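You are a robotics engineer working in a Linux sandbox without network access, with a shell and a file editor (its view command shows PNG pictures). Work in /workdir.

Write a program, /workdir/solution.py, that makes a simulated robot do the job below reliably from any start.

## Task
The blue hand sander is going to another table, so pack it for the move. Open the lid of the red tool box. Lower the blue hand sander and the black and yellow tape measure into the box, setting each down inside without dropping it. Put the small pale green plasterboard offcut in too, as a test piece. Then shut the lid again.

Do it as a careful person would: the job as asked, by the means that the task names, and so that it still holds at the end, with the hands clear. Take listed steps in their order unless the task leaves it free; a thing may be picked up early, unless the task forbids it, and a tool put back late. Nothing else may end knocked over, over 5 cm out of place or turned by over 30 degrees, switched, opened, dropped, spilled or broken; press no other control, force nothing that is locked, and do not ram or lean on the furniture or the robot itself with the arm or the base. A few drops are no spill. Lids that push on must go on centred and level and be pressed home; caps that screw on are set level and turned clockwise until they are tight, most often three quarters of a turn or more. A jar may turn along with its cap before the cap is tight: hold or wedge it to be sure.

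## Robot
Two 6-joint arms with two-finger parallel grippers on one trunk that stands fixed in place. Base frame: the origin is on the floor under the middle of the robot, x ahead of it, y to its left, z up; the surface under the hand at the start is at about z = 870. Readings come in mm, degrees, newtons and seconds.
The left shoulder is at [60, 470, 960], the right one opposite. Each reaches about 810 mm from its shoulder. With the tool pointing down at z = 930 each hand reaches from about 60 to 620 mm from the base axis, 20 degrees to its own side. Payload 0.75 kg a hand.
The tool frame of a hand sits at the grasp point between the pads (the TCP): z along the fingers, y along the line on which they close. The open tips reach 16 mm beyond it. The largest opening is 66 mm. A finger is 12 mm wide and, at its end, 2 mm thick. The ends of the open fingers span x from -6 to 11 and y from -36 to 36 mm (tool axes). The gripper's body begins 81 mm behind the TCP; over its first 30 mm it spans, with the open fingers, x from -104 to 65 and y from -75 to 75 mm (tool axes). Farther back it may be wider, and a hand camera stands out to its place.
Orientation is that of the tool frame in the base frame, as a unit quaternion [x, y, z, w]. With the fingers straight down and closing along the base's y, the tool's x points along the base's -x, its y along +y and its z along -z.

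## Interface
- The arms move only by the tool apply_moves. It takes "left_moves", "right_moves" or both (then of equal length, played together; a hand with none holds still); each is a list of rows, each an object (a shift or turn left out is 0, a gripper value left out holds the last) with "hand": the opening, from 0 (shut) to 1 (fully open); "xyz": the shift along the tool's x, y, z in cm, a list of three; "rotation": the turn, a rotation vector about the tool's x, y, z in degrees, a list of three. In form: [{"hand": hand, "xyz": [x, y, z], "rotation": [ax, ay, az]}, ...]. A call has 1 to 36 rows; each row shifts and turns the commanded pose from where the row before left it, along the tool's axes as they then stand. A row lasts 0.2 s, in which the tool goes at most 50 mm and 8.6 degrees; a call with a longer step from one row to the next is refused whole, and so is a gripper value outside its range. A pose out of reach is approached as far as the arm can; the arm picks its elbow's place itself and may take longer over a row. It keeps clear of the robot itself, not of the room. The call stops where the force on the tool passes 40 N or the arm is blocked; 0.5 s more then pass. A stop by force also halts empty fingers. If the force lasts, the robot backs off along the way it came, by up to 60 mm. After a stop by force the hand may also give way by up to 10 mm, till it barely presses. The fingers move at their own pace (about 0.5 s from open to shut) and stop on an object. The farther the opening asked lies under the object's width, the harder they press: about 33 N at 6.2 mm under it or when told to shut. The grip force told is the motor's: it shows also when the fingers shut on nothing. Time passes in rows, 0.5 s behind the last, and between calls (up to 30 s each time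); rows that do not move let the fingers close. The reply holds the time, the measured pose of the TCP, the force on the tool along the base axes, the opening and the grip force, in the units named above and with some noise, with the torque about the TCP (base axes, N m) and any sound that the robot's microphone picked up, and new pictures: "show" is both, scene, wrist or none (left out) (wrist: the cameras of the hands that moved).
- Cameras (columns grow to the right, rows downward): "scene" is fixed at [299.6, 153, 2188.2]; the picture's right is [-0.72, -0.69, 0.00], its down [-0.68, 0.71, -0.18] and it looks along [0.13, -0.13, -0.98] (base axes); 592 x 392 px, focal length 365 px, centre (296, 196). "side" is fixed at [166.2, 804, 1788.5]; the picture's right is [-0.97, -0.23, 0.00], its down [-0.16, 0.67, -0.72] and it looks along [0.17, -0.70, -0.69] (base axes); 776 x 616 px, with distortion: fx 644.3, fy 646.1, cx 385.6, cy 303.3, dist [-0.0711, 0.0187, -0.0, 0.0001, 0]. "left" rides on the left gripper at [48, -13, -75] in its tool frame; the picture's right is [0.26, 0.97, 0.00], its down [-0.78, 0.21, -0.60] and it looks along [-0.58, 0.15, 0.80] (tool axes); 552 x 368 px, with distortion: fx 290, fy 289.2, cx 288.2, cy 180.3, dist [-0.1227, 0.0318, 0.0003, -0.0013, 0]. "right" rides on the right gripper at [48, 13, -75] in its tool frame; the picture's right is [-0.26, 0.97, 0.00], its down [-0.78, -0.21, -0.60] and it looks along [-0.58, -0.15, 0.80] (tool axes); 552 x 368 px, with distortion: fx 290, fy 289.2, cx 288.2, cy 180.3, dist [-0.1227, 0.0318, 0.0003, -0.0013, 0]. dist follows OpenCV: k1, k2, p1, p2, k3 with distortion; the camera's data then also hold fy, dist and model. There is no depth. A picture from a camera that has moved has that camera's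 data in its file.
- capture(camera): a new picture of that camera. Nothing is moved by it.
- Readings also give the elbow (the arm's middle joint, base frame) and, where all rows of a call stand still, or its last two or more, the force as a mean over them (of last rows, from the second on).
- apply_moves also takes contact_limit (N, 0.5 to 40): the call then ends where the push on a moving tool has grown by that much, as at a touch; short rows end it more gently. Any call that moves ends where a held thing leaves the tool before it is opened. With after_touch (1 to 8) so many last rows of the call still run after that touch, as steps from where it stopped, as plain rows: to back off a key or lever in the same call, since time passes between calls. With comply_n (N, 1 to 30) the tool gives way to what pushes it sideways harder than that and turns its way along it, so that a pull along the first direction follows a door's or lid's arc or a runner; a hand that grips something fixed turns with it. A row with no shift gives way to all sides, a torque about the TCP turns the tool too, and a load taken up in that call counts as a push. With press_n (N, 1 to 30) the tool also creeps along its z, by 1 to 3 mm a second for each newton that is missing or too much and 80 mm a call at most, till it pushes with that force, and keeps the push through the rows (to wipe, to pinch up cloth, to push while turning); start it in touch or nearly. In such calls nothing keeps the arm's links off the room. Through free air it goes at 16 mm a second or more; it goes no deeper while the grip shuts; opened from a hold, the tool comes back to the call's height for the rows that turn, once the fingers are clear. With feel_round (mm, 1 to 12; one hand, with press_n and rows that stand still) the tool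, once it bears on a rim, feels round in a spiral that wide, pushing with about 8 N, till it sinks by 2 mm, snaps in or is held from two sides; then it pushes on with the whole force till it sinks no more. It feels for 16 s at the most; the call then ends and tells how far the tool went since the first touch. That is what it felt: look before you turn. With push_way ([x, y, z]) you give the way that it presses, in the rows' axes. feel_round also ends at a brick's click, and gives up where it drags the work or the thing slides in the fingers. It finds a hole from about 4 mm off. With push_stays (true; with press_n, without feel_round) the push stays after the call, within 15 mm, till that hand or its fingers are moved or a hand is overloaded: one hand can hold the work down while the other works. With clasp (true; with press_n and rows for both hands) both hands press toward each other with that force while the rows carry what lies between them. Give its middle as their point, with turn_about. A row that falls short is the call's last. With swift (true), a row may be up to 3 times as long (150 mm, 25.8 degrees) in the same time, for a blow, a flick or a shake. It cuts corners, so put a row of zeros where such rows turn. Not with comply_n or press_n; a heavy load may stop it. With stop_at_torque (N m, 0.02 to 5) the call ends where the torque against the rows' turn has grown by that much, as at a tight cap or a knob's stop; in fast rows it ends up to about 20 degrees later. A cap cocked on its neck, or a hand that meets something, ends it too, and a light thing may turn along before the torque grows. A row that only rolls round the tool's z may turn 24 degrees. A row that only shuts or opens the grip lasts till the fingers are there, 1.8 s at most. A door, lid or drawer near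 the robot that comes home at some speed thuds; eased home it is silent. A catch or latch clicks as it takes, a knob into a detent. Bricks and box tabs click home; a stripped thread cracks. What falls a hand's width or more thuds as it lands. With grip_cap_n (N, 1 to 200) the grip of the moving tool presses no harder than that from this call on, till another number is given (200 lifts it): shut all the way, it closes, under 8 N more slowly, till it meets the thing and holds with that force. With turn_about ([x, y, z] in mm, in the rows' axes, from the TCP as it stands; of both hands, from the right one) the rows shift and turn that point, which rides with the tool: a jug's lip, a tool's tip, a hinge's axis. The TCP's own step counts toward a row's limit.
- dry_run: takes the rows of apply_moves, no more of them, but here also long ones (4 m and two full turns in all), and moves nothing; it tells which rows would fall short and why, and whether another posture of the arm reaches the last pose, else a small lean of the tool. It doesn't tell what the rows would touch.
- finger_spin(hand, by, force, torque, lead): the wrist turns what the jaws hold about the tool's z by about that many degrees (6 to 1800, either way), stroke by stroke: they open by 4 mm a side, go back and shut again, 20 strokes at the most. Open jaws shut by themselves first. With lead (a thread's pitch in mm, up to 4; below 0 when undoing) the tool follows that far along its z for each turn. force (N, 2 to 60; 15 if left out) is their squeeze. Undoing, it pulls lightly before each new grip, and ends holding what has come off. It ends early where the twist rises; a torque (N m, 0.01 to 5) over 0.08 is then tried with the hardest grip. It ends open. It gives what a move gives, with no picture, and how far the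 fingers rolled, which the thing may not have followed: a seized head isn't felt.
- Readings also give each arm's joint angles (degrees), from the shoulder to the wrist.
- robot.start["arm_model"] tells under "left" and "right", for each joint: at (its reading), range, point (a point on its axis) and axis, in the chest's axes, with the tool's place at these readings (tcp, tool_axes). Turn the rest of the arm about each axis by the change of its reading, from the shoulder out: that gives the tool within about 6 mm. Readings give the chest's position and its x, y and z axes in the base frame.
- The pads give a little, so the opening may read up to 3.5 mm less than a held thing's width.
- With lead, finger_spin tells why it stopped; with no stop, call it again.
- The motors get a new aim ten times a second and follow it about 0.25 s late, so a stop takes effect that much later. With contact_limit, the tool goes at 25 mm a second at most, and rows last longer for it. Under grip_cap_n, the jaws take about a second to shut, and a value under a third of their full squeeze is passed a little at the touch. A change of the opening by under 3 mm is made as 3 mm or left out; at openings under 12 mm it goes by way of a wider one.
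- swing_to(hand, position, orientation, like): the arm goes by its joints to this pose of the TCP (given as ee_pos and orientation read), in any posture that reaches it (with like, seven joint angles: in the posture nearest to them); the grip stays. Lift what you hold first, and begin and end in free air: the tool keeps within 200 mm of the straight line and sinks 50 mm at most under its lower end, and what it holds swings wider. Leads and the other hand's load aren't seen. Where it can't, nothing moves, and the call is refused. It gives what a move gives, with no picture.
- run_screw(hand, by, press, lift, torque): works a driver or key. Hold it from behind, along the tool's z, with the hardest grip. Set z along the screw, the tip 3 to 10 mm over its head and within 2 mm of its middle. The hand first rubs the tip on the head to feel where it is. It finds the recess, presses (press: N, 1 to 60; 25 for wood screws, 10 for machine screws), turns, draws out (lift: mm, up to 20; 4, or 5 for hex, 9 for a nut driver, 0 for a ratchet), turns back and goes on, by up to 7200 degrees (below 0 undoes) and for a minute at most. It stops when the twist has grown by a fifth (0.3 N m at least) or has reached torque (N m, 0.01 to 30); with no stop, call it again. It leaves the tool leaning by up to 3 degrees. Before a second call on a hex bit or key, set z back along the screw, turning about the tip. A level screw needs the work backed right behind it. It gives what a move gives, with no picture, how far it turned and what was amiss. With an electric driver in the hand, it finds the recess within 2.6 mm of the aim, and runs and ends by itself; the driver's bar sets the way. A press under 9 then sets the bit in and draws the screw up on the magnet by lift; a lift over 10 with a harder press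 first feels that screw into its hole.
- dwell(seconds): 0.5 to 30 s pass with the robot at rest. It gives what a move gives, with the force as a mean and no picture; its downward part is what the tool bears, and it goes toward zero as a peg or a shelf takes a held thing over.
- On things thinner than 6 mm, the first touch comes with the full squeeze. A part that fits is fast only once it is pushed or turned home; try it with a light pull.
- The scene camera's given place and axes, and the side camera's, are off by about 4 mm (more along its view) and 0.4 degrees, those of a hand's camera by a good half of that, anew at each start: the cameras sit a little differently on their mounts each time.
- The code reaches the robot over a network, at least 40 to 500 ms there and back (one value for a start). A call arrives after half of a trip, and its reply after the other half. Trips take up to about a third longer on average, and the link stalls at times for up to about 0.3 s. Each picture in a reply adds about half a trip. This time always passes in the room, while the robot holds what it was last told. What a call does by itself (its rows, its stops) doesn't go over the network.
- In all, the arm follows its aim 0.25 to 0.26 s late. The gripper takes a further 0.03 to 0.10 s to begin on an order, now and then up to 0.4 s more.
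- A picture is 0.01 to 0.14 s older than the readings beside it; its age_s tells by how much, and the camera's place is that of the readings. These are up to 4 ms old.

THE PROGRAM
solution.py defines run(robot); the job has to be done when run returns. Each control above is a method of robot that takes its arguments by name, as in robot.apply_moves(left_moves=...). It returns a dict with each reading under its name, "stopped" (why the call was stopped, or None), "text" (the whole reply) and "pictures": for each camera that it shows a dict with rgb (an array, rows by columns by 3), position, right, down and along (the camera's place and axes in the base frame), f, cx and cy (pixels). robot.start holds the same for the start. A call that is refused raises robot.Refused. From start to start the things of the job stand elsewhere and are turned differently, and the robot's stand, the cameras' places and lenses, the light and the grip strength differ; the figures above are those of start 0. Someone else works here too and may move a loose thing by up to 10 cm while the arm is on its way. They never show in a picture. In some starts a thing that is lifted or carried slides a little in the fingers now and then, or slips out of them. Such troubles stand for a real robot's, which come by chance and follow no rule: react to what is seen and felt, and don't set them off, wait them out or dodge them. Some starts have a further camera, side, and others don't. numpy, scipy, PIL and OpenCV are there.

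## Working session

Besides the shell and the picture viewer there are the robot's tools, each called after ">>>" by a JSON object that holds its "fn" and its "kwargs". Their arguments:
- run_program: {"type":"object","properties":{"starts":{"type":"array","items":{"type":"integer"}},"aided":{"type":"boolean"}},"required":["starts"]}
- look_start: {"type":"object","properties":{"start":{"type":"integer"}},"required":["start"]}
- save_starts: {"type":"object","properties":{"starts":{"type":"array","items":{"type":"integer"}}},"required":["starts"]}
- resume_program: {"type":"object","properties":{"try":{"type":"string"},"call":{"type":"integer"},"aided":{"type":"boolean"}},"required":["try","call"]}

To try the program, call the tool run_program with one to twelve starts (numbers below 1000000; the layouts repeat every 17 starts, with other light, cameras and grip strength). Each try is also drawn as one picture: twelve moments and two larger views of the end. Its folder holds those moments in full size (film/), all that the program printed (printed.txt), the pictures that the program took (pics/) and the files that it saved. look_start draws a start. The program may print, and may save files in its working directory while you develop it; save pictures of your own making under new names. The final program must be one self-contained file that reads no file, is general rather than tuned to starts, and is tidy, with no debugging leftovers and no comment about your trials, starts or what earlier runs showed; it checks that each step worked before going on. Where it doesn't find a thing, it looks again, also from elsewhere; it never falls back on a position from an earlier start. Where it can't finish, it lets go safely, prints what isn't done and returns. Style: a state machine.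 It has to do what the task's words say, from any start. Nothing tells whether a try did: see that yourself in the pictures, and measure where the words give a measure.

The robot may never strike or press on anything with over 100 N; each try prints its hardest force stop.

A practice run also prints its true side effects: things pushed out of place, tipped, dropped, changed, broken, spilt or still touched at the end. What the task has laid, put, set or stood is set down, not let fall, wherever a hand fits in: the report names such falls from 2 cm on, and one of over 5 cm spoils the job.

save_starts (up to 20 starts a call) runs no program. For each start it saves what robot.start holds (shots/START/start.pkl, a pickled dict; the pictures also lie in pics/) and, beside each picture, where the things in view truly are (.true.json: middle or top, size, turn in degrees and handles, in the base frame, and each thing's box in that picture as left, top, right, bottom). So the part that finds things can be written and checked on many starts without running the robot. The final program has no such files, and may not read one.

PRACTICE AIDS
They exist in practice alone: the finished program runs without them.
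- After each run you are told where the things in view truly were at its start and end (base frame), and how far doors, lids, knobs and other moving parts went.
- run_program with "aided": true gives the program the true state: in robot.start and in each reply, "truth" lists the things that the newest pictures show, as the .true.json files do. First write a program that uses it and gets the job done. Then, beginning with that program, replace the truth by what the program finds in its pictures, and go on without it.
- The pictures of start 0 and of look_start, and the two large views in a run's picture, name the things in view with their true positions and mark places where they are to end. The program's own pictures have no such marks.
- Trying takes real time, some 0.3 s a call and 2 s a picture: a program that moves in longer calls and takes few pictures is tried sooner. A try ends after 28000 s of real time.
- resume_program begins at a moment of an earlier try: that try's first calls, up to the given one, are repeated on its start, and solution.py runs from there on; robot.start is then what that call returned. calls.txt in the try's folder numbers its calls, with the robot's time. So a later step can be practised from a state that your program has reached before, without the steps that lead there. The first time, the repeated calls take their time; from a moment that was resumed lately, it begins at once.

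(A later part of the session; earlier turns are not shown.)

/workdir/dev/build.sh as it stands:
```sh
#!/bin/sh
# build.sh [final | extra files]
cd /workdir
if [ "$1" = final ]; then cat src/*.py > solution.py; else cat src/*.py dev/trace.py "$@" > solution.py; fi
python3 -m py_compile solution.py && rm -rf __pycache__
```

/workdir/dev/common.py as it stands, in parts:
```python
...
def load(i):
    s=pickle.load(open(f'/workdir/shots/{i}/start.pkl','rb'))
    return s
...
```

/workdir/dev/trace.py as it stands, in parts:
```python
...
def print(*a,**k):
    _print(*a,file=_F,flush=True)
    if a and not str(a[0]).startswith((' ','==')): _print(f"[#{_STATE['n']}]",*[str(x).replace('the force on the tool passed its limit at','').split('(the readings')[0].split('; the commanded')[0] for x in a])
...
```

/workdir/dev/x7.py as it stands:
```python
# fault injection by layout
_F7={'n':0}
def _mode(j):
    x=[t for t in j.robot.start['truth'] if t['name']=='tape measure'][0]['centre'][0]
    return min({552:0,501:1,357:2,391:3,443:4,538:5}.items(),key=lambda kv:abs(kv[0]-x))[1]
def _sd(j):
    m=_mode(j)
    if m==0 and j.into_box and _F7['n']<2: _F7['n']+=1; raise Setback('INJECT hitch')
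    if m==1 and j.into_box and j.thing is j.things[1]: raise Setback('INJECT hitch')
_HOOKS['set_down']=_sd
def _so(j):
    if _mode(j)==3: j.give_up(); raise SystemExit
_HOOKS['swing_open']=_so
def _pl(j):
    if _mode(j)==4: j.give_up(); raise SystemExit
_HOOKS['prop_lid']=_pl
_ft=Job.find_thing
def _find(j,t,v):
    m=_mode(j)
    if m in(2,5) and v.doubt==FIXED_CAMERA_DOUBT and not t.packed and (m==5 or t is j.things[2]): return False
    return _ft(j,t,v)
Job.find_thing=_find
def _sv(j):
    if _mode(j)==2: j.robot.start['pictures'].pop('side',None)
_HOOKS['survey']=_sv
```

>>> {"fn": "run_program", "kwargs": {"starts": [98,99,100,101,102,103], "aided": true}}

```text
start 98: the program ran to its end; ended at 451 s after 267 calls; force stops 0; side effects: none; picture: runs/032_start98/film.png
truly, at the start (base frame, mm): fitter's tool box lid middle [361.0, -42.0, 1037.0], turned to -0.0 degrees (shut 0.0, open 105.0); hand sander middle [433.0, 289.0, 911.0], turned 38.0 degrees; fitter's tool box middle [362.0, -42.0, 931.0], turned -84.0 degrees; tape measure middle [552.0, -418.0, 903.0], turned -109.0 degrees; plasterboard offcut middle [724.0, -358.0, 880.0], turned 158.0 degrees; steel pipe middle [527.0, 472.0, 902.0], turned -90.0 degrees
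truly, at the end (base frame, mm): fitter's tool box lid middle [375.0, -29.0, 1037.0], turned to -0.0 degrees (shut 0.0, open 105.0); hand sander middle [335.0, 58.0, 915.0], turned -80.0 degrees; fitter's tool box middle [376.0, -28.0, 931.0], turned -81.0 degrees; tape measure middle [425.0, -48.0, 907.0], turned -126.0 degrees; plasterboard offcut middle [387.0, -148.0, 880.0], turned -113.0 degrees; steel pipe middle [527.0, 472.0, 902.0], turned -90.0 degrees
truly, parts that move: fitter's tool box lid turns from 0 (shut) to 105 (open) degrees: -0 at the start, -0 to 105 on the way, -0 at the end
[#95] set_down: INJECT hitch
[#101] set_down: INJECT hitch
[#267] the sander, the tape measure and the offcut are in the box, and its lid is shut
pick set_down raise_lid pick set_down recover set_down recover set_down pick set_down pick set_down pick set_down take_open_lid finish t=450.6

start 99: the program ran to its end; ended at 793 s after 467 calls; force stops 0; side effects: none; picture: runs/032_start99/film.png
truly, at the start (base frame, mm): fitter's tool box lid middle [385.0, -16.0, 1037.0], turned to -0.0 degrees (shut 0.0, open 105.0); hand sander middle [480.0, 327.0, 911.0], turned -92.0 degrees; fitter's tool box middle [386.0, -16.0, 931.0], turned -97.0 degrees; tape measure middle [501.0, -391.0, 903.0], turned -118.0 degrees; plasterboard offcut middle [665.0, -495.0, 880.0], turned 116.0 degrees; steel pipe middle [527.0, 472.0, 902.0], turned -90.0 degrees
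truly, at the end (base frame, mm): fitter's tool box lid middle [565.0, -50.0, 1087.0], turned to 105.0 degrees (shut 0.0, open 105.0); hand sander middle [370.0, 70.0, 915.0], turned -99.0 degrees; fitter's tool box middle [392.0, -22.0, 931.0], turned -99.0 degrees; tape measure middle [499.0, -383.0, 903.0], turned -116.0 degrees; plasterboard offcut middle [414.0, -591.0, 876.0], turned 118.0 degrees; steel pipe middle [527.0, 472.0, 902.0], turned -90.0 degrees
truly, parts that move: fitter's tool box lid turns from 0 (shut) to 105 (open) degrees: -0 at the start, -0 to 105 on the way, 105 at the end
[#130] set_down: INJECT hitch
[#137] set_down: INJECT hitch
[#172] set_down: INJECT hitch
[#179] set_down: INJECT hitch
[#215] set_down: INJECT hitch
[#222] set_down: INJECT hitch
[#258] set_down: INJECT hitch
[#265] set_down: INJECT hitch
[#305] set_down: INJECT hitch
[#312] set_down: INJECT hitch
[#350] set_down: INJECT hitch
[#357] set_down: INJECT hitch
[#397] set_down: INJECT hitch
[#404] set_down: INJECT hitch
[#443] set_down: INJECT hitch
[#450] set_down: INJECT hitch
[#467] not done: the tape measure is not in the box; the plasterboard offcut is not in the box; the lid is not known to be shut
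pick set_down raise_lid pick set_down pick set_down recover set_down recover set_down pick set_down recover set_down recover set_down pick set_down recover set_down recover set_down pick set_down recover set_down recover set_down pick set_down recover set_down recover set_down pick set_down recover set_down recover set_down pick set_down recover set_down recover set_down pick set_down recover set_down give_up set_down t=793.0

start 100: the program ran to its end; ended at 402 s after 251 calls; force stops 0; side effects: none; picture: runs/032_start100/film.png
truly, at the start (base frame, mm): fitter's tool box lid middle [379.0, 0.0, 1037.0], turned to -0.0 degrees (shut 0.0, open 105.0); hand sander middle [466.0, 328.0, 911.0], turned 75.0 degrees; fitter's tool box middle [380.0, 0.0, 931.0], turned -101.0 degrees; tape measure middle [357.0, -301.0, 903.0], turned -163.0 degrees; plasterboard offcut middle [592.0, -334.0, 880.0], turned -178.0 degrees; steel pipe middle [527.0, 522.0, 902.0], turned -90.0 degrees
truly, at the end (base frame, mm): fitter's tool box lid middle [382.0, 12.0, 1037.0], turned to -0.0 degrees (shut 0.0, open 105.0); hand sander middle [362.0, 106.0, 915.0], turned 82.0 degrees; fitter's tool box middle [383.0, 12.0, 931.0], turned -98.0 degrees; tape measure middle [412.0, -30.0, 907.0], turned -145.0 degrees; plasterboard offcut middle [351.0, -102.0, 880.0], turned -129.0 degrees; steel pipe middle [527.0, 522.0, 902.0], turned -90.0 degrees
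truly, parts that move: fitter's tool box lid turns from 0 (shut) to 105 (open) degrees: -0 at the start, -0 to 105 on the way, -0 at the end
[#251] the sander, the tape measure and the offcut are in the box, and its lid is shut
pick set_down raise_lid pick set_down pick set_down pick set_down take_open_lid finish t=402.3

start 101: the program ran to its end; ended at 132 s after 57 calls; force stops 0; side effects: none; picture: runs/032_start101/film.png
truly, at the start (base frame, mm): fitter's tool box lid middle [464.0, -73.0, 1037.0], turned to -0.0 degrees (shut 0.0, open 105.0); hand sander middle [503.0, 276.0, 911.0], turned 17.0 degrees; fitter's tool box middle [465.0, -73.0, 931.0], turned -88.0 degrees; tape measure middle [391.0, -465.0, 903.0], turned 0.0 degrees; plasterboard offcut middle [719.0, -457.0, 880.0], turned -62.0 degrees; steel pipe middle [577.0, 422.0, 902.0], turned -90.0 degrees
truly, at the end (base frame, mm): fitter's tool box lid middle [466.0, -72.0, 1037.0], turned to -0.0 degrees (shut 0.0, open 105.0); hand sander middle [503.0, 276.0, 911.0], turned 17.0 degrees; fitter's tool box middle [467.0, -72.0, 931.0], turned -88.0 degrees; tape measure middle [391.0, -465.0, 903.0], turned 0.0 degrees; plasterboard offcut middle [591.0, -459.0, 878.0], turned -62.0 degrees; steel pipe middle [577.0, 422.0, 902.0], turned -90.0 degrees
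truly, parts that move: fitter's tool box lid turns from 0 (shut) to 105 (open) degrees: -0 at the start, -0 to 24.2 on the way, -0 at the end
[#57] not done: the hand sander is not in the box; the tape measure is not in the box; the plasterboard offcut is not in the box; the lid is not known to be shut
[#57] EXIT
drag raise_lid give_up t=131.8

start 102: the program ran to its end; ended at 130 s after 69 calls; force stops 0; side effects: none; picture: runs/032_start102/film.png
truly, at the start (base frame, mm): fitter's tool box lid middle [464.0, -23.0, 1037.0], turned to -0.0 degrees (shut 0.0, open 105.0); hand sander middle [462.0, 330.0, 911.0], turned -107.0 degrees; fitter's tool box middle [465.0, -23.0, 931.0], turned -109.0 degrees; tape measure middle [443.0, -432.0, 903.0], turned -113.0 degrees; plasterboard offcut middle [655.0, -442.0, 880.0], turned -29.0 degrees; steel pipe middle [577.0, 522.0, 902.0], turned -90.0 degrees
truly, at the end (base frame, mm): fitter's tool box lid middle [468.0, -23.0, 1037.0], turned to -0.0 degrees (shut 0.0, open 105.0); hand sander middle [462.0, 330.0, 911.0], turned -107.0 degrees; fitter's tool box middle [469.0, -24.0, 931.0], turned -108.0 degrees; tape measure middle [443.0, -432.0, 903.0], turned -113.0 degrees; plasterboard offcut middle [381.0, -307.0, 876.0], turned -1.0 degrees; steel pipe middle [577.0, 522.0, 902.0], turned -90.0 degrees
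truly, parts that move: fitter's tool box lid turns from 0 (shut) to 105 (open) degrees: -0 at the start, -0 to 19.6 on the way, -0 at the end
[#69] not done: the hand sander is not in the box; the tape measure is not in the box; the plasterboard offcut is not in the box
[#69] EXIT
pick set_down raise_lid give_up t=129.9

start 103: the program ran to its end; ended at 505 s after 297 calls; force stops 0; side effects: none; picture: runs/032_start103/film.png
truly, at the start (base frame, mm): fitter's tool box lid middle [448.0, 41.0, 1037.0], turned to -0.0 degrees (shut 0.0, open 105.0); hand sander middle [462.0, 420.0, 911.0], turned 142.0 degrees; fitter's tool box middle [449.0, 41.0, 931.0], turned -85.0 degrees; tape measure middle [538.0, -342.0, 903.0], turned 75.0 degrees; plasterboard offcut middle [643.0, -345.0, 880.0], turned -106.0 degrees; steel pipe middle [527.0, 572.0, 902.0], turned -90.0 degrees
truly, at the end (base frame, mm): fitter's tool box lid middle [456.0, 47.0, 1037.0], turned to -0.0 degrees (shut 0.0, open 105.0); hand sander middle [413.0, 130.0, 915.0], turned 97.0 degrees; fitter's tool box middle [457.0, 47.0, 931.0], turned -83.0 degrees; tape measure middle [499.0, 19.0, 907.0], turned 64.0 degrees; plasterboard offcut middle [456.0, -62.0, 880.0], turned 52.0 degrees; steel pipe middle [527.0, 572.0, 902.0], turned -90.0 degrees
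truly, parts that move: fitter's tool box lid turns from 0 (shut) to 105 (open) degrees: -0 at the start, -0 to 105 on the way, -0 at the end
[#21] pick: the plasterboard offcut has moved
[#297] the sander, the tape measure and the offcut are in the box, and its lid is shut
pick recover drag drag raise_lid pick set_down pick set_down pick set_down take_open_lid finish t=504.6
```

```bash
cd /workdir && dev/build.sh && cat > dev/audit.py <<'E'
import sys,glob,pickle,re,numpy as np,os
N=["hand sander","tape measure","plasterboard offcut"]; B="fitter's tool box"
shifts=[]
for d in sorted(sum((glob.glob(a) for a in sys.argv[1:]),[])):
    if not os.path.exists(d+'/log.pkl'): continue
    start,log=pickle.load(open(d+'/log.pkl','rb'))
    if 'truth' not in start: continue
    def T(r): return {t['name']:t for t in r.get('truth') or [] if not (t['name']==N[2] and t['centre'][0]>800)}
    last=T(start); b0=np.array(last[B]['centre']); st=''; notes=[]; n=0; mx=0; fmax=0; held=None
    for m,k,r in log:
        if m=='state': st=k; continue
        n+=1; now=T(r)
        rows=k.get('left_moves') or k.get('right_moves') or []
        for nm in N:
            if nm in now and nm in last:
                dz=last[nm]['centre'][2]-now[nm]['centre'][2]
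                if rows and rows[0].get('hand',0)>0 and dz>=4: notes.append(f'#{n} {st} {nm[-6:]} fell {dz:.0f}')
                if now[nm].get('tilt',0)>25 and last[nm].get('tilt',0)<=25: notes.append(f"#{n} {st} {nm[-6:]} tilt {now[nm]['tilt']}")
                dd=np.linalg.norm(np.subtract(now[nm]['centre'],last[nm]['centre']))
                if dd>8 and st in('raise_lid','prop_lid','swing_open','survey','calibrate') and now[nm]['centre'][2]<920: notes.append(f'#{n} {st} {nm[-6:]} moved {dd:.0f}')
        if B in now:
            dd=np.linalg.norm(np.subtract(now[B]['centre'],last[B]['centre']))
            if dd>(4 if st in('approach','pick','carry','set_down','drag','survey') else 14): notes.append(f'#{n} {st} box {dd:.0f}')
            if now[B].get('tilt',0)>4 and last[B].get('tilt',0)<=4: notes.append(f"#{n} {st} box tilt {now[B]['tilt']}")
        if 'thud' in r.get('text',''): notes.append(f'#{n} {st} thud')
        if r.get('stopped'): notes.append(f'#{n} {st} stop')
        last.update(now)
    b=last[B]; s=np.linalg.norm(np.subtract(b['centre'],b0)); shifts.append(s)
    if s>25: notes.append(f'box shift {s:.0f}')
    a=np.radians(b['yaw']); R=np.array([[np.cos(a),np.sin(a)],[-np.sin(a),np.cos(a)]])
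    for nm,z in zip(N,(915,907,880)):
        p=R@np.subtract(last[nm]['centre'],b['centre'])[:2]
        if abs(p[0])>190 or abs(p[1])>95 or abs(last[nm]['centre'][2]-z)>2 or last[nm].get('tilt',0)>3: notes.append(f"END {nm} {p.round()} z{last[nm]['centre'][2]} tilt {last[nm].get('tilt')}")
    if notes: print(d.split('/')[-1],'; '.join(notes[:12]))
print(len(shifts),'runs; box shift',np.percentile(shifts,[50,90,100]).round())
E
python3 dev/audit.py 'runs/021*' 'runs/029*' 'runs/031*'
```

```text
021_start46 #40 survey offcut moved 422
021_start48 END plasterboard offcut [503. 322.] z880.0 tilt 0
029_start75 #125 survey offcut moved 145; #154 survey offcut moved 320
029_start76 #51 survey offcut moved 385
029_start77 #44 survey offcut moved 294; #166 survey offcut moved 344
029_start80 #41 survey offcut moved 413
029_start81 END hand sander [-322.  105.] z911.0 tilt 0; END tape measure [394. 150.] z903.0 tilt 1; END plasterboard offcut [360. 323.] z880.0 tilt 0
031_start81 box shift 32
031_start90 #164 set_down sander tilt 44; #166 set_down stop; #176 set_down sander tilt 45; #178 set_down stop; #188 set_down sander tilt 42; #191 set_down stop; #203 set_down sander tilt 45; #209 set_down sander fell 28; #335 ease_shut sander tilt 28; #335 ease_shut stop
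031_start93 #43 survey offcut moved 419
031_start94 #40 survey offcut moved 279
031_start97 #44 survey offcut moved 419
36 runs; box shift [ 6. 14. 32.]
```

>>> {"fn": "run_program", "kwargs": {"starts": [104,105,106,107,108,109,110,111,112,113,114,115], "aided": true}}

```text
start 104: the program ran to its end; ended at 320 s after 185 calls; force stops 0; side effects: none; picture: runs/033_start104/film.png
truly, at the start (base frame, mm): fitter's tool box lid middle [418.0, -46.0, 1037.0], turned to -0.0 degrees (shut 0.0, open 105.0); hand sander middle [390.0, 271.0, 911.0], turned 173.0 degrees; fitter's tool box middle [419.0, -46.0, 931.0], turned -91.0 degrees; tape measure middle [502.0, -336.0, 903.0], turned 57.0 degrees; plasterboard offcut middle [617.0, -373.0, 880.0], turned 143.0 degrees; steel pipe middle [527.0, 522.0, 902.0], turned -90.0 degrees
truly, at the end (base frame, mm): fitter's tool box lid middle [423.0, -49.0, 1037.0], turned to -0.0 degrees (shut 0.0, open 105.0); hand sander middle [394.0, 37.0, 915.0], turned 88.0 degrees; fitter's tool box middle [424.0, -49.0, 931.0], turned -92.0 degrees; tape measure middle [462.0, -84.0, 907.0], turned 41.0 degrees; plasterboard offcut middle [409.0, -158.0, 880.0], turned 57.0 degrees; steel pipe middle [527.0, 522.0, 902.0], turned -90.0 degrees
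truly, parts that move: fitter's tool box lid turns from 0 (shut) to 105 (open) degrees: -0 at the start, -0 to 105 on the way, -0 at the end
[#185] the sander, the tape measure and the offcut are in the box, and its lid is shut
raise_lid pick set_down pick set_down pick set_down take_open_lid finish t=320.2

start 105: the program ran to its end; ended at 363 s after 206 calls; force stops 0; side effects: none; picture: runs/033_start105/film.png
truly, at the start (base frame, mm): fitter's tool box lid middle [419.0, 10.0, 1037.0], turned to -0.0 degrees (shut 0.0, open 105.0); hand sander middle [449.0, 328.0, 911.0], turned -174.0 degrees; fitter's tool box middle [420.0, 10.0, 931.0], turned -82.0 degrees; tape measure middle [335.0, -369.0, 903.0], turned -72.0 degrees; plasterboard offcut middle [672.0, -339.0, 880.0], turned -68.0 degrees; steel pipe middle [527.0, 522.0, 902.0], turned -90.0 degrees
truly, at the end (base frame, mm): fitter's tool box lid middle [436.0, 12.0, 1037.0], turned to -0.0 degrees (shut 0.0, open 105.0); hand sander middle [394.0, 96.0, 915.0], turned 100.0 degrees; fitter's tool box middle [437.0, 12.0, 931.0], turned -81.0 degrees; tape measure middle [480.0, -15.0, 907.0], turned -127.0 degrees; plasterboard offcut middle [439.0, -109.0, 880.0], turned 53.0 degrees; steel pipe middle [527.0, 522.0, 902.0], turned -90.0 degrees
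truly, parts that move: fitter's tool box lid turns from 0 (shut) to 105 (open) degrees: -0 at the start, -0 to 105 on the way, -0 at the end
[#206] the sander, the tape measure and the offcut are in the box, and its lid is shut
drag raise_lid pick set_down pick set_down pick set_down take_open_lid finish t=362.9

start 106: the program ran to its end; ended at 390 s after 231 calls; force stops 0; side effects: none; picture: runs/033_start106/film.png
truly, at the start (base frame, mm): fitter's tool box lid middle [411.0, -89.0, 1037.0], turned to -0.0 degrees (shut 0.0, open 105.0); hand sander middle [391.0, 343.0, 911.0], turned -21.0 degrees; fitter's tool box middle [412.0, -89.0, 931.0], turned -87.0 degrees; tape measure middle [383.0, -456.0, 903.0], turned -154.0 degrees; plasterboard offcut middle [624.0, -307.0, 880.0], turned -107.0 degrees; steel pipe middle [527.0, 472.0, 902.0], turned -90.0 degrees
truly, at the end (base frame, mm): fitter's tool box lid middle [414.0, -85.0, 1037.0], turned to -0.0 degrees (shut 0.0, open 105.0); hand sander middle [381.0, -17.0, 915.0], turned -87.0 degrees; fitter's tool box middle [415.0, -85.0, 931.0], turned -88.0 degrees; tape measure middle [452.0, -109.0, 907.0], turned -134.0 degrees; plasterboard offcut middle [401.0, -203.0, 880.0], turned -118.0 degrees; steel pipe middle [527.0, 472.0, 902.0], turned -90.0 degrees
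truly, parts that move: fitter's tool box lid turns from 0 (shut) to 105 (open) degrees: -0 at the start, -0 to 105 on the way, -0 at the end
[#97] slid True q0.60 m63 x[ 6.5 -1.3  0.  -0.5 -4.6  1. ]
[#231] the sander, the tape measure and the offcut are in the box, and its lid is shut
pick set_down raise_lid pick set_down pick set_down pick set_down take_open_lid finish t=389.4

start 107: the program ran to its end; ended at 435 s after 235 calls; force stops 0; side effects: none; picture: runs/033_start107/film.png
truly, at the start (base frame, mm): fitter's tool box lid middle [438.0, -90.0, 1037.0], turned to -0.0 degrees (shut 0.0, open 105.0); hand sander middle [417.0, 277.0, 911.0], turned 139.0 degrees; fitter's tool box middle [439.0, -90.0, 931.0], turned -79.0 degrees; tape measure middle [542.0, -366.0, 903.0], turned -41.0 degrees; plasterboard offcut middle [665.0, -301.0, 880.0], turned 2.0 degrees; steel pipe middle [527.0, 472.0, 902.0], turned -90.0 degrees
truly, at the end (base frame, mm): fitter's tool box lid middle [447.0, -84.0, 1037.0], turned to -0.0 degrees (shut 0.0, open 105.0); hand sander middle [403.0, -1.0, 915.0], turned 100.0 degrees; fitter's tool box middle [448.0, -84.0, 931.0], turned -80.0 degrees; tape measure middle [492.0, -101.0, 907.0], turned -109.0 degrees; plasterboard offcut middle [462.0, -190.0, 880.0], turned 70.0 degrees; steel pipe middle [527.0, 472.0, 902.0], turned -90.0 degrees
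truly, parts that move: fitter's tool box lid turns from 0 (shut) to 105 (open) degrees: -0 at the start, -0 to 105 on the way, -0 at the end
[#235] the sander, the tape measure and the offcut are in the box, and its lid is shut
drag drag raise_lid pick set_down pick set_down pick set_down take_open_lid finish t=434.3

start 108: the program ran to its end; ended at 367 s after 200 calls; force stops 0; side effects: none; picture: runs/033_start108/film.png
truly, at the start (base frame, mm): fitter's tool box lid middle [469.0, -70.0, 1037.0], turned to -0.0 degrees (shut 0.0, open 105.0); hand sander middle [442.0, 225.0, 911.0], turned -16.0 degrees; fitter's tool box middle [470.0, -70.0, 931.0], turned -90.0 degrees; tape measure middle [442.0, -454.0, 903.0], turned -83.0 degrees; plasterboard offcut middle [639.0, -328.0, 880.0], turned -7.0 degrees; steel pipe middle [527.0, 472.0, 902.0], turned -90.0 degrees
truly, at the end (base frame, mm): fitter's tool box lid middle [473.0, -71.0, 1037.0], turned to -0.0 degrees (shut 0.0, open 105.0); hand sander middle [454.0, 8.0, 915.0], turned -91.0 degrees; fitter's tool box middle [474.0, -71.0, 931.0], turned -91.0 degrees; tape measure middle [513.0, -103.0, 907.0], turned 44.0 degrees; plasterboard offcut middle [458.0, -186.0, 880.0], turned 45.0 degrees; steel pipe middle [527.0, 472.0, 902.0], turned -90.0 degrees
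truly, parts that move: fitter's tool box lid turns from 0 (shut) to 105 (open) degrees: -0 at the start, -0 to 105 on the way, -0 at the end
[#200] the sander, the tape measure and the offcut are in the box, and its lid is shut
drag raise_lid pick set_down pick set_down pick set_down take_open_lid finish t=366.9

start 109: the program ran to its end; ended at 400 s after 188 calls; force stops 0; side effects: none; picture: runs/033_start109/film.png
truly, at the start (base frame, mm): fitter's tool box lid middle [372.0, -100.0, 1037.0], turned to -0.0 degrees (shut 0.0, open 105.0); hand sander middle [359.0, 277.0, 911.0], turned 45.0 degrees; fitter's tool box middle [373.0, -100.0, 931.0], turned -89.0 degrees; tape measure middle [293.0, -348.0, 903.0], turned 26.0 degrees; plasterboard offcut middle [650.0, -468.0, 880.0], turned 27.0 degrees; steel pipe middle [477.0, 472.0, 902.0], turned -90.0 degrees
truly, at the end (base frame, mm): fitter's tool box lid middle [373.0, -104.0, 1037.0], turned to -0.0 degrees (shut 0.0, open 105.0); hand sander middle [339.0, -19.0, 915.0], turned -92.0 degrees; fitter's tool box middle [374.0, -104.0, 931.0], turned -91.0 degrees; tape measure middle [412.0, -132.0, 907.0], turned 58.0 degrees; plasterboard offcut middle [370.0, -244.0, 880.0], turned -91.0 degrees; steel pipe middle [477.0, 472.0, 902.0], turned -90.0 degrees
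truly, parts that move: fitter's tool box lid turns from 0 (shut) to 105 (open) degrees: -0 at the start, -0 to 105 on the way, -0 at the end
[#188] the sander, the tape measure and the offcut are in the box, and its lid is shut
raise_lid pick set_down pick set_down pick set_down take_open_lid finish t=399.4

start 110: the program ran to its end; ended at 372 s after 226 calls; force stops 0; side effects: none; picture: runs/033_start110/film.png
truly, at the start (base frame, mm): fitter's tool box lid middle [401.0, -1.0, 1037.0], turned to -0.0 degrees (shut 0.0, open 105.0); hand sander middle [395.0, 401.0, 911.0], turned -62.0 degrees; fitter's tool box middle [402.0, -1.0, 931.0], turned -81.0 degrees; tape measure middle [493.0, -399.0, 903.0], turned -18.0 degrees; plasterboard offcut middle [654.0, -355.0, 880.0], turned -46.0 degrees; steel pipe middle [527.0, 572.0, 902.0], turned -90.0 degrees
truly, at the end (base frame, mm): fitter's tool box lid middle [404.0, -2.0, 1037.0], turned to -0.0 degrees (shut 0.0, open 105.0); hand sander middle [360.0, 78.0, 915.0], turned -81.0 degrees; fitter's tool box middle [405.0, -2.0, 931.0], turned -81.0 degrees; tape measure middle [450.0, -21.0, 907.0], turned 53.0 degrees; plasterboard offcut middle [412.0, -119.0, 880.0], turned -111.0 degrees; steel pipe middle [527.0, 572.0, 902.0], turned -90.0 degrees
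truly, parts that move: fitter's tool box lid turns from 0 (shut) to 105 (open) degrees: -0 at the start, -0 to 105 on the way, -0 at the end
[#226] the sander, the tape measure and the offcut are in the box, and its lid is shut
pick set_down raise_lid pick set_down pick set_down pick set_down take_open_lid finish t=372.2

start 111: the program ran to its end; ended at 375 s after 236 calls; force stops 0; side effects: none; picture: runs/033_start111/film.png
truly, at the start (base frame, mm): fitter's tool box lid middle [370.0, -119.0, 1037.0], turned to -0.0 degrees (shut 0.0, open 105.0); hand sander middle [388.0, 211.0, 911.0], turned -172.0 degrees; fitter's tool box middle [371.0, -119.0, 931.0], turned -104.0 degrees; tape measure middle [326.0, -495.0, 903.0], turned -92.0 degrees; plasterboard offcut middle [598.0, -311.0, 880.0], turned 77.0 degrees; steel pipe middle [477.0, 472.0, 902.0], turned -90.0 degrees
truly, at the end (base frame, mm): fitter's tool box lid middle [379.0, -121.0, 1037.0], turned to -0.0 degrees (shut 0.0, open 105.0); hand sander middle [368.0, -28.0, 915.0], turned -104.0 degrees; fitter's tool box middle [380.0, -121.0, 931.0], turned -104.0 degrees; tape measure middle [416.0, -158.0, 907.0], turned 30.0 degrees; plasterboard offcut middle [339.0, -231.0, 880.0], turned 44.0 degrees; steel pipe middle [477.0, 472.0, 902.0], turned -90.0 degrees
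truly, parts that move: fitter's tool box lid turns from 0 (shut) to 105 (open) degrees: -0 at the start, -0 to 105 on the way, -0 at the end
[#236] the sander, the tape measure and the offcut are in the box, and its lid is shut
pick set_down raise_lid pick set_down pick set_down pick set_down take_open_lid finish t=374.8

start 112: the program ran to its end; ended at 455 s after 251 calls; force stops 0; side effects: none; picture: runs/033_start112/film.png
truly, at the start (base frame, mm): fitter's tool box lid middle [437.0, -44.0, 1037.0], turned to -0.0 degrees (shut 0.0, open 105.0); hand sander middle [500.0, 284.0, 911.0], turned -50.0 degrees; fitter's tool box middle [438.0, -44.0, 931.0], turned -102.0 degrees; tape measure middle [400.0, -341.0, 903.0], turned 55.0 degrees; plasterboard offcut middle [651.0, -441.0, 880.0], turned 75.0 degrees; steel pipe middle [577.0, 472.0, 902.0], turned -90.0 degrees
truly, at the end (base frame, mm): fitter's tool box lid middle [440.0, -44.0, 1037.0], turned to -0.0 degrees (shut 0.0, open 105.0); hand sander middle [422.0, 48.0, 915.0], turned -102.0 degrees; fitter's tool box middle [441.0, -44.0, 931.0], turned -102.0 degrees; tape measure middle [470.0, -75.0, 907.0], turned 32.0 degrees; plasterboard offcut middle [400.0, -152.0, 880.0], turned 47.0 degrees; steel pipe middle [577.0, 472.0, 902.0], turned -90.0 degrees
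truly, parts that move: fitter's tool box lid turns from 0 (shut) to 105 (open) degrees: -0 at the start, -0 to 105 on the way, -0 at the end
[#251] the sander, the tape measure and the offcut are in the box, and its lid is shut
pick set_down raise_lid pick set_down pick set_down pick set_down take_open_lid finish t=454.2

start 113: the program ran to its end; ended at 356 s after 215 calls; force stops 0; side effects: none; picture: runs/033_start113/film.png
truly, at the start (base frame, mm): fitter's tool box lid middle [393.0, -76.0, 1037.0], turned to -0.0 degrees (shut 0.0, open 105.0); hand sander middle [454.0, 261.0, 911.0], turned -109.0 degrees; fitter's tool box middle [394.0, -76.0, 931.0], turned -91.0 degrees; tape measure middle [309.0, -413.0, 903.0], turned 26.0 degrees; plasterboard offcut middle [644.0, -341.0, 880.0], turned -130.0 degrees; steel pipe middle [477.0, 472.0, 902.0], turned -90.0 degrees
truly, at the end (base frame, mm): fitter's tool box lid middle [393.0, -71.0, 1037.0], turned to -0.0 degrees (shut 0.0, open 105.0); hand sander middle [369.0, 15.0, 915.0], turned -91.0 degrees; fitter's tool box middle [394.0, -71.0, 931.0], turned -92.0 degrees; tape measure middle [430.0, -96.0, 907.0], turned 41.0 degrees; plasterboard offcut middle [404.0, -196.0, 880.0], turned 102.0 degrees; steel pipe middle [477.0, 472.0, 902.0], turned -90.0 degrees
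truly, parts that move: fitter's tool box lid turns from 0 (shut) to 105 (open) degrees: -0 at the start, -0 to 105 on the way, -0 at the end
[#50] approach: the hand sander is not where it was expected
[#215] the sander, the tape measure and the offcut are in the box, and its lid is shut
raise_lid recover pick set_down pick set_down pick set_down take_open_lid finish t=356.1

start 114: the program ran to its end; ended at 411 s after 232 calls; force stops 0; side effects: none; picture: runs/033_start114/film.png
truly, at the start (base frame, mm): fitter's tool box lid middle [415.0, 44.0, 1037.0], turned to -0.0 degrees (shut 0.0, open 105.0); hand sander middle [475.0, 380.0, 911.0], turned -119.0 degrees; fitter's tool box middle [416.0, 44.0, 931.0], turned -84.0 degrees; tape measure middle [438.0, -367.0, 903.0], turned -114.0 degrees; plasterboard offcut middle [614.0, -282.0, 880.0], turned -144.0 degrees; steel pipe middle [527.0, 572.0, 902.0], turned -90.0 degrees
truly, at the end (base frame, mm): fitter's tool box lid middle [417.0, 44.0, 1037.0], turned to -0.0 degrees (shut 0.0, open 105.0); hand sander middle [373.0, 125.0, 915.0], turned 95.0 degrees; fitter's tool box middle [418.0, 44.0, 931.0], turned -84.0 degrees; plasterboard offcut middle [402.0, -75.0, 880.0], turned -130.0 degrees; steel pipe middle [527.0, 572.0, 902.0], turned -90.0 degrees
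truly, parts that move: fitter's tool box lid turns from 0 (shut) to 105 (open) degrees: -0 at the start, -0 to 105 on the way, -0 at the end
[#232] the sander, the tape measure and the offcut are in the box, and its lid is shut
pick set_down raise_lid pick set_down pick set_down pick set_down take_open_lid finish t=410.2

start 115: the program ran to its end; ended at 414 s after 227 calls; force stops 0; side effects: none; picture: runs/033_start115/film.png
truly, at the start (base frame, mm): fitter's tool box lid middle [361.0, -42.0, 1037.0], turned to -0.0 degrees (shut 0.0, open 105.0); hand sander middle [433.0, 289.0, 911.0], turned 38.0 degrees; fitter's tool box middle [362.0, -42.0, 931.0], turned -84.0 degrees; tape measure middle [552.0, -418.0, 903.0], turned -109.0 degrees; plasterboard offcut middle [724.0, -358.0, 880.0], turned 158.0 degrees; steel pipe middle [527.0, 472.0, 902.0], turned -90.0 degrees
truly, at the end (base frame, mm): fitter's tool box lid middle [368.0, -33.0, 1037.0], turned to -0.0 degrees (shut 0.0, open 105.0); hand sander middle [326.0, 54.0, 915.0], turned -82.0 degrees; fitter's tool box middle [369.0, -33.0, 931.0], turned -83.0 degrees; tape measure middle [412.0, -53.0, 907.0], turned -130.0 degrees; plasterboard offcut middle [365.0, -151.0, 880.0], turned -114.0 degrees; steel pipe middle [527.0, 472.0, 902.0], turned -90.0 degrees
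truly, parts that move: fitter's tool box lid turns from 0 (shut) to 105 (open) degrees: -0 at the start, -0 to 105 on the way, -0 at the end
[#227] the sander, the tape measure and the offcut are in the box, and its lid is shut
pick set_down raise_lid pick set_down pick set_down pick set_down take_open_lid finish t=413.3
```

```bash
cd /workdir && sed -i "s/st in('raise_lid','prop_lid','swing_open','survey','calibrate')/st in('raise_lid','prop_lid','swing_open','calibrate')/" dev/audit.py && python3 dev/audit.py 'runs/033*'
```

```text
033_start108 #159 set_down offcut fell 4
12 runs; box shift [ 5. 11. 17.]
```

>>> {"fn": "run_program", "kwargs": {"starts": [116,117,118,119,120,121,122,123,124,125,126,127], "aided": true}}

```text
start 116: the program ran to its end; ended at 374 s after 239 calls; force stops 0; side effects: none; picture: runs/034_start116/film.png
truly, at the start (base frame, mm): fitter's tool box lid middle [385.0, -16.0, 1037.0], turned to -0.0 degrees (shut 0.0, open 105.0); hand sander middle [480.0, 327.0, 911.0], turned -92.0 degrees; fitter's tool box middle [386.0, -16.0, 931.0], turned -97.0 degrees; tape measure middle [501.0, -391.0, 903.0], turned -118.0 degrees; plasterboard offcut middle [665.0, -495.0, 880.0], turned 116.0 degrees; steel pipe middle [527.0, 472.0, 902.0], turned -90.0 degrees
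truly, at the end (base frame, mm): fitter's tool box lid middle [393.0, -18.0, 1037.0], turned to -0.0 degrees (shut 0.0, open 105.0); hand sander middle [369.0, 73.0, 915.0], turned -98.0 degrees; fitter's tool box middle [394.0, -18.0, 931.0], turned -98.0 degrees; tape measure middle [432.0, -48.0, 907.0], turned -145.0 degrees; plasterboard offcut middle [367.0, -133.0, 880.0], turned -129.0 degrees; steel pipe middle [527.0, 472.0, 902.0], turned -90.0 degrees
truly, parts that move: fitter's tool box lid turns from 0 (shut) to 105 (open) degrees: -0 at the start, -0 to 105 on the way, -0 at the end
[#239] the sander, the tape measure and the offcut are in the box, and its lid is shut
pick set_down raise_lid pick set_down pick set_down pick set_down take_open_lid finish t=374.1

start 117: the program ran to its end; ended at 410 s after 218 calls; force stops 0; side effects: none; picture: runs/034_start117/film.png
truly, at the start (base frame, mm): fitter's tool box lid middle [379.0, 0.0, 1037.0], turned to -0.0 degrees (shut 0.0, open 105.0); hand sander middle [466.0, 328.0, 911.0], turned 75.0 degrees; fitter's tool box middle [380.0, 0.0, 931.0], turned -101.0 degrees; tape measure middle [357.0, -301.0, 903.0], turned -163.0 degrees; plasterboard offcut middle [592.0, -334.0, 880.0], turned -178.0 degrees; steel pipe middle [527.0, 522.0, 902.0], turned -90.0 degrees
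truly, at the end (base frame, mm): fitter's tool box lid middle [394.0, 16.0, 1037.0], turned to -0.0 degrees (shut 0.0, open 105.0); hand sander middle [376.0, 112.0, 915.0], turned 81.0 degrees; fitter's tool box middle [395.0, 16.0, 931.0], turned -98.0 degrees; tape measure middle [429.0, -27.0, 907.0], turned -145.0 degrees; plasterboard offcut middle [368.0, -98.0, 880.0], turned -128.0 degrees; steel pipe middle [527.0, 522.0, 902.0], turned -90.0 degrees
truly, parts that move: fitter's tool box lid turns from 0 (shut) to 105 (open) degrees: -0 at the start, -0 to 105 on the way, -0 at the end
[#218] the sander, the tape measure and the offcut are in the box, and its lid is shut
pick set_down raise_lid pick set_down pick set_down pick set_down take_open_lid finish t=409.5

start 118: the program ran to its end; ended at 364 s after 211 calls; force stops 0; side effects: none; picture: runs/034_start118/film.png
truly, at the start (base frame, mm): fitter's tool box lid middle [464.0, -73.0, 1037.0], turned to -0.0 degrees (shut 0.0, open 105.0); hand sander middle [503.0, 276.0, 911.0], turned 17.0 degrees; fitter's tool box middle [465.0, -73.0, 931.0], turned -88.0 degrees; tape measure middle [391.0, -465.0, 903.0], turned 0.0 degrees; plasterboard offcut middle [719.0, -457.0, 880.0], turned -62.0 degrees; steel pipe middle [577.0, 422.0, 902.0], turned -90.0 degrees
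truly, at the end (base frame, mm): fitter's tool box lid middle [469.0, -74.0, 1037.0], turned to -0.0 degrees (shut 0.0, open 105.0); hand sander middle [434.0, -8.0, 915.0], turned -88.0 degrees; fitter's tool box middle [470.0, -74.0, 931.0], turned -88.0 degrees; tape measure middle [507.0, -100.0, 907.0], turned 46.0 degrees; plasterboard offcut middle [464.0, -188.0, 880.0], turned -118.0 degrees; steel pipe middle [577.0, 422.0, 902.0], turned -90.0 degrees
truly, parts that move: fitter's tool box lid turns from 0 (shut) to 105 (open) degrees: -0 at the start, -0 to 105 on the way, -0 at the end
[#83] slid True q0.70 m53 x[-2.6 16.   4.2 -0.9 -2.8 -0.2]
[#211] the sander, the tape measure and the offcut are in the box, and its lid is shut
drag raise_lid pick set_down pick set_down pick set_down take_open_lid finish t=364.0

start 119: the program ran to its end; ended at 415 s after 243 calls; force stops 0; side effects: none; picture: runs/034_start119/film.png
truly, at the start (base frame, mm): fitter's tool box lid middle [464.0, -23.0, 1037.0], turned to -0.0 degrees (shut 0.0, open 105.0); hand sander middle [462.0, 330.0, 911.0], turned -107.0 degrees; fitter's tool box middle [465.0, -23.0, 931.0], turned -109.0 degrees; tape measure middle [443.0, -432.0, 903.0], turned -113.0 degrees; plasterboard offcut middle [655.0, -442.0, 880.0], turned -29.0 degrees; steel pipe middle [577.0, 522.0, 902.0], turned -90.0 degrees
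truly, at the end (base frame, mm): fitter's tool box lid middle [473.0, -24.0, 1037.0], turned to -0.0 degrees (shut 0.0, open 105.0); hand sander middle [467.0, 70.0, 915.0], turned -108.0 degrees; fitter's tool box middle [473.0, -24.0, 931.0], turned -108.0 degrees; tape measure middle [506.0, -60.0, 907.0], turned -153.0 degrees; plasterboard offcut middle [425.0, -136.0, 880.0], turned 42.0 degrees; steel pipe middle [577.0, 522.0, 902.0], turned -90.0 degrees
truly, parts that move: fitter's tool box lid turns from 0 (shut) to 105 (open) degrees: -0 at the start, -0 to 105 on the way, -0 at the end
[#150] pick: the plasterboard offcut is not where it was expected
[#243] the sander, the tape measure and the offcut are in the box, and its lid is shut
pick set_down raise_lid pick set_down pick set_down pick recover pick set_down take_open_lid finish t=414.9

start 120: the program ran to its end; ended at 405 s after 239 calls; force stops 0; side effects: none; picture: runs/034_start120/film.png
truly, at the start (base frame, mm): fitter's tool box lid middle [448.0, 41.0, 1037.0], turned to -0.0 degrees (shut 0.0, open 105.0); hand sander middle [462.0, 420.0, 911.0], turned 142.0 degrees; fitter's tool box middle [449.0, 41.0, 931.0], turned -85.0 degrees; tape measure middle [538.0, -342.0, 903.0], turned 75.0 degrees; plasterboard offcut middle [643.0, -345.0, 880.0], turned -106.0 degrees; steel pipe middle [527.0, 572.0, 902.0], turned -90.0 degrees
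truly, at the end (base frame, mm): fitter's tool box lid middle [453.0, 46.0, 1037.0], turned to -0.0 degrees (shut 0.0, open 105.0); hand sander middle [409.0, 127.0, 915.0], turned 97.0 degrees; fitter's tool box middle [454.0, 46.0, 931.0], turned -83.0 degrees; tape measure middle [499.0, 17.0, 907.0], turned 63.0 degrees; plasterboard offcut middle [457.0, -69.0, 880.0], turned 52.0 degrees; steel pipe middle [527.0, 572.0, 902.0], turned -90.0 degrees
truly, parts that move: fitter's tool box lid turns from 0 (shut) to 105 (open) degrees: -0 at the start, -0 to 105 on the way, -0 at the end
[#239] the sander, the tape measure and the offcut are in the box, and its lid is shut
pick set_down raise_lid pick set_down pick set_down pick set_down take_open_lid finish t=404.6

start 121: the program ran to its end; ended at 363 s after 189 calls; force stops 0; side effects: none; picture: runs/034_start121/film.png
truly, at the start (base frame, mm): fitter's tool box lid middle [418.0, -46.0, 1037.0], turned to -0.0 degrees (shut 0.0, open 105.0); hand sander middle [390.0, 271.0, 911.0], turned 173.0 degrees; fitter's tool box middle [419.0, -46.0, 931.0], turned -91.0 degrees; tape measure middle [502.0, -336.0, 903.0], turned 57.0 degrees; plasterboard offcut middle [617.0, -373.0, 880.0], turned 143.0 degrees; steel pipe middle [527.0, 522.0, 902.0], turned -90.0 degrees
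truly, at the end (base frame, mm): fitter's tool box lid middle [424.0, -47.0, 1037.0], turned to -0.0 degrees (shut 0.0, open 105.0); hand sander middle [393.0, 41.0, 915.0], turned 89.0 degrees; fitter's tool box middle [425.0, -47.0, 931.0], turned -91.0 degrees; tape measure middle [462.0, -82.0, 907.0], turned 42.0 degrees; plasterboard offcut middle [409.0, -159.0, 880.0], turned 58.0 degrees; steel pipe middle [527.0, 522.0, 902.0], turned -90.0 degrees
truly, parts that move: fitter's tool box lid turns from 0 (shut) to 105 (open) degrees: -0 at the start, -0 to 105 on the way, -0 at the end
[#189] the sander, the tape measure and the offcut are in the box, and its lid is shut
raise_lid pick set_down pick set_down pick set_down take_open_lid finish t=362.3

start 122: the program ran to its end; ended at 384 s after 226 calls; force stops 0; side effects: none; picture: runs/034_start122/film.png
truly, at the start (base frame, mm): fitter's tool box lid middle [419.0, 10.0, 1037.0], turned to -0.0 degrees (shut 0.0, open 105.0); hand sander middle [449.0, 328.0, 911.0], turned -174.0 degrees; fitter's tool box middle [420.0, 10.0, 931.0], turned -82.0 degrees; tape measure middle [335.0, -369.0, 903.0], turned -72.0 degrees; plasterboard offcut middle [672.0, -339.0, 880.0], turned -68.0 degrees; steel pipe middle [527.0, 522.0, 902.0], turned -90.0 degrees
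truly, at the end (base frame, mm): fitter's tool box lid middle [425.0, 10.0, 1037.0], turned to -0.0 degrees (shut 0.0, open 105.0); hand sander middle [385.0, 96.0, 915.0], turned 99.0 degrees; fitter's tool box middle [426.0, 10.0, 931.0], turned -82.0 degrees; tape measure middle [469.0, -17.0, 907.0], turned -127.0 degrees; plasterboard offcut middle [428.0, -105.0, 880.0], turned 52.0 degrees; steel pipe middle [527.0, 522.0, 902.0], turned -90.0 degrees
truly, parts that move: fitter's tool box lid turns from 0 (shut) to 105 (open) degrees: -0 at the start, -0 to 105 on the way, -0 at the end
[#226] the sander, the tape measure and the offcut are in the box, and its lid is shut
drag raise_lid pick set_down pick set_down pick set_down take_open_lid finish t=383.8

start 123: the program ran to its end; ended at 369 s after 236 calls; force stops 0; side effects: none; picture: runs/034_start123/film.png
truly, at the start (base frame, mm): fitter's tool box lid middle [411.0, -89.0, 1037.0], turned to -0.0 degrees (shut 0.0, open 105.0); hand sander middle [391.0, 343.0, 911.0], turned -21.0 degrees; fitter's tool box middle [412.0, -89.0, 931.0], turned -87.0 degrees; tape measure middle [383.0, -456.0, 903.0], turned -154.0 degrees; plasterboard offcut middle [624.0, -307.0, 880.0], turned -107.0 degrees; steel pipe middle [527.0, 472.0, 902.0], turned -90.0 degrees
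truly, at the end (base frame, mm): fitter's tool box lid middle [418.0, -83.0, 1037.0], turned to -0.0 degrees (shut 0.0, open 105.0); hand sander middle [380.0, -1.0, 915.0], turned -87.0 degrees; fitter's tool box middle [419.0, -83.0, 931.0], turned -87.0 degrees; tape measure middle [462.0, -108.0, 907.0], turned -133.0 degrees; plasterboard offcut middle [416.0, -199.0, 880.0], turned -117.0 degrees; steel pipe middle [527.0, 472.0, 902.0], turned -90.0 degrees
truly, parts that move: fitter's tool box lid turns from 0 (shut) to 105 (open) degrees: -0 at the start, -0 to 105 on the way, -0 at the end
[#236] the sander, the tape measure and the offcut are in the box, and its lid is shut
pick set_down raise_lid pick set_down pick set_down pick set_down take_open_lid finish t=369.2

start 124: the program ran to its end; ended at 415 s after 238 calls; force stops 0; side effects: none; picture: runs/034_start124/film.png
truly, at the start (base frame, mm): fitter's tool box lid middle [438.0, -90.0, 1037.0], turned to -0.0 degrees (shut 0.0, open 105.0); hand sander middle [417.0, 277.0, 911.0], turned 139.0 degrees; fitter's tool box middle [439.0, -90.0, 931.0], turned -79.0 degrees; tape measure middle [542.0, -366.0, 903.0], turned -41.0 degrees; plasterboard offcut middle [665.0, -301.0, 880.0], turned 2.0 degrees; steel pipe middle [527.0, 472.0, 902.0], turned -90.0 degrees
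truly, at the end (base frame, mm): fitter's tool box lid middle [443.0, -81.0, 1037.0], turned to -0.0 degrees (shut 0.0, open 105.0); hand sander middle [398.0, -6.0, 915.0], turned 101.0 degrees; fitter's tool box middle [444.0, -81.0, 931.0], turned -79.0 degrees; tape measure middle [490.0, -110.0, 907.0], turned 55.0 degrees; plasterboard offcut middle [457.0, -200.0, 880.0], turned 55.0 degrees; steel pipe middle [527.0, 472.0, 902.0], turned -90.0 degrees
truly, parts that move: fitter's tool box lid turns from 0 (shut) to 105 (open) degrees: -0 at the start, -0 to 105 on the way, -0 at the end
[#238] the sander, the tape measure and the offcut are in the box, and its lid is shut
pick set_down drag raise_lid pick set_down pick set_down pick set_down take_open_lid finish t=414.2

start 125: the program ran to its end; ended at 396 s after 212 calls; force stops 0; side effects: none; picture: runs/034_start125/film.png
truly, at the start (base frame, mm): fitter's tool box lid middle [469.0, -70.0, 1037.0], turned to -0.0 degrees (shut 0.0, open 105.0); hand sander middle [442.0, 225.0, 911.0], turned -16.0 degrees; fitter's tool box middle [470.0, -70.0, 931.0], turned -90.0 degrees; tape measure middle [442.0, -454.0, 903.0], turned -83.0 degrees; plasterboard offcut middle [639.0, -328.0, 880.0], turned -7.0 degrees; steel pipe middle [527.0, 472.0, 902.0], turned -90.0 degrees
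truly, at the end (base frame, mm): fitter's tool box lid middle [473.0, -72.0, 1037.0], turned to -0.0 degrees (shut 0.0, open 105.0); hand sander middle [454.0, 6.0, 915.0], turned -91.0 degrees; fitter's tool box middle [474.0, -72.0, 931.0], turned -91.0 degrees; tape measure middle [514.0, -102.0, 907.0], turned 44.0 degrees; plasterboard offcut middle [458.0, -187.0, 880.0], turned 44.0 degrees; steel pipe middle [527.0, 472.0, 902.0], turned -90.0 degrees
truly, parts that move: fitter's tool box lid turns from 0 (shut) to 105 (open) degrees: -0 at the start, -0 to 105 on the way, -0 at the end
[#212] the sander, the tape measure and the offcut are in the box, and its lid is shut
drag raise_lid pick set_down pick set_down pick set_down take_open_lid finish t=395.3

start 126: the program ran to its end; ended at 346 s after 193 calls; force stops 0; side effects: none; picture: runs/034_start126/film.png
truly, at the start (base frame, mm): fitter's tool box lid middle [372.0, -100.0, 1037.0], turned to -0.0 degrees (shut 0.0, open 105.0); hand sander middle [359.0, 277.0, 911.0], turned 45.0 degrees; fitter's tool box middle [373.0, -100.0, 931.0], turned -89.0 degrees; tape measure middle [293.0, -348.0, 903.0], turned 26.0 degrees; plasterboard offcut middle [650.0, -468.0, 880.0], turned 27.0 degrees; steel pipe middle [477.0, 472.0, 902.0], turned -90.0 degrees
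truly, at the end (base frame, mm): fitter's tool box lid middle [377.0, -103.0, 1037.0], turned to -0.0 degrees (shut 0.0, open 105.0); hand sander middle [342.0, -22.0, 915.0], turned -92.0 degrees; fitter's tool box middle [378.0, -103.0, 931.0], turned -91.0 degrees; tape measure middle [419.0, -134.0, 907.0], turned 56.0 degrees; plasterboard offcut middle [371.0, -245.0, 880.0], turned -93.0 degrees; steel pipe middle [477.0, 472.0, 902.0], turned -90.0 degrees; plaster crumb middle [620.0, 283.0, 878.0], turned 10.0 degrees
truly, parts that move: fitter's tool box lid turns from 0 (shut) to 105 (open) degrees: -0 at the start, -0 to 105 on the way, -0 at the end
[#59] slid True q0.61 m64 x[-5.1  7.5  2.9  2.   0.7 -1.1]
[#193] the sander, the tape measure and the offcut are in the box, and its lid is shut
raise_lid pick set_down pick set_down pick set_down take_open_lid finish t=345.8

start 127: the program ran to its end; ended at 411 s after 250 calls; force stops 0; side effects: none; picture: runs/034_start127/film.png
truly, at the start (base frame, mm): fitter's tool box lid middle [401.0, -1.0, 1037.0], turned to -0.0 degrees (shut 0.0, open 105.0); hand sander middle [395.0, 401.0, 911.0], turned -62.0 degrees; fitter's tool box middle [402.0, -1.0, 931.0], turned -81.0 degrees; tape measure middle [493.0, -399.0, 903.0], turned -18.0 degrees; plasterboard offcut middle [654.0, -355.0, 880.0], turned -46.0 degrees; steel pipe middle [527.0, 572.0, 902.0], turned -90.0 degrees
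truly, at the end (base frame, mm): fitter's tool box lid middle [403.0, -1.0, 1037.0], turned to -0.0 degrees (shut 0.0, open 105.0); hand sander middle [357.0, 79.0, 915.0], turned -80.0 degrees; fitter's tool box middle [404.0, -1.0, 931.0], turned -81.0 degrees; tape measure middle [446.0, -23.0, 907.0], turned 53.0 degrees; steel pipe middle [527.0, 572.0, 902.0], turned -90.0 degrees
truly, parts that move: fitter's tool box lid turns from 0 (shut) to 105 (open) degrees: -0 at the start, -0 to 105 on the way, -0 at the end
[#250] the sander, the tape measure and the offcut are in the box, and its lid is shut
pick set_down raise_lid pick set_down pick set_down pick set_down take_open_lid finish t=410.3
```

```bash
cd /workdir && python3 dev/audit.py 'runs/034*'
```

```text
12 runs; box shift [ 7. 10. 22.]
```

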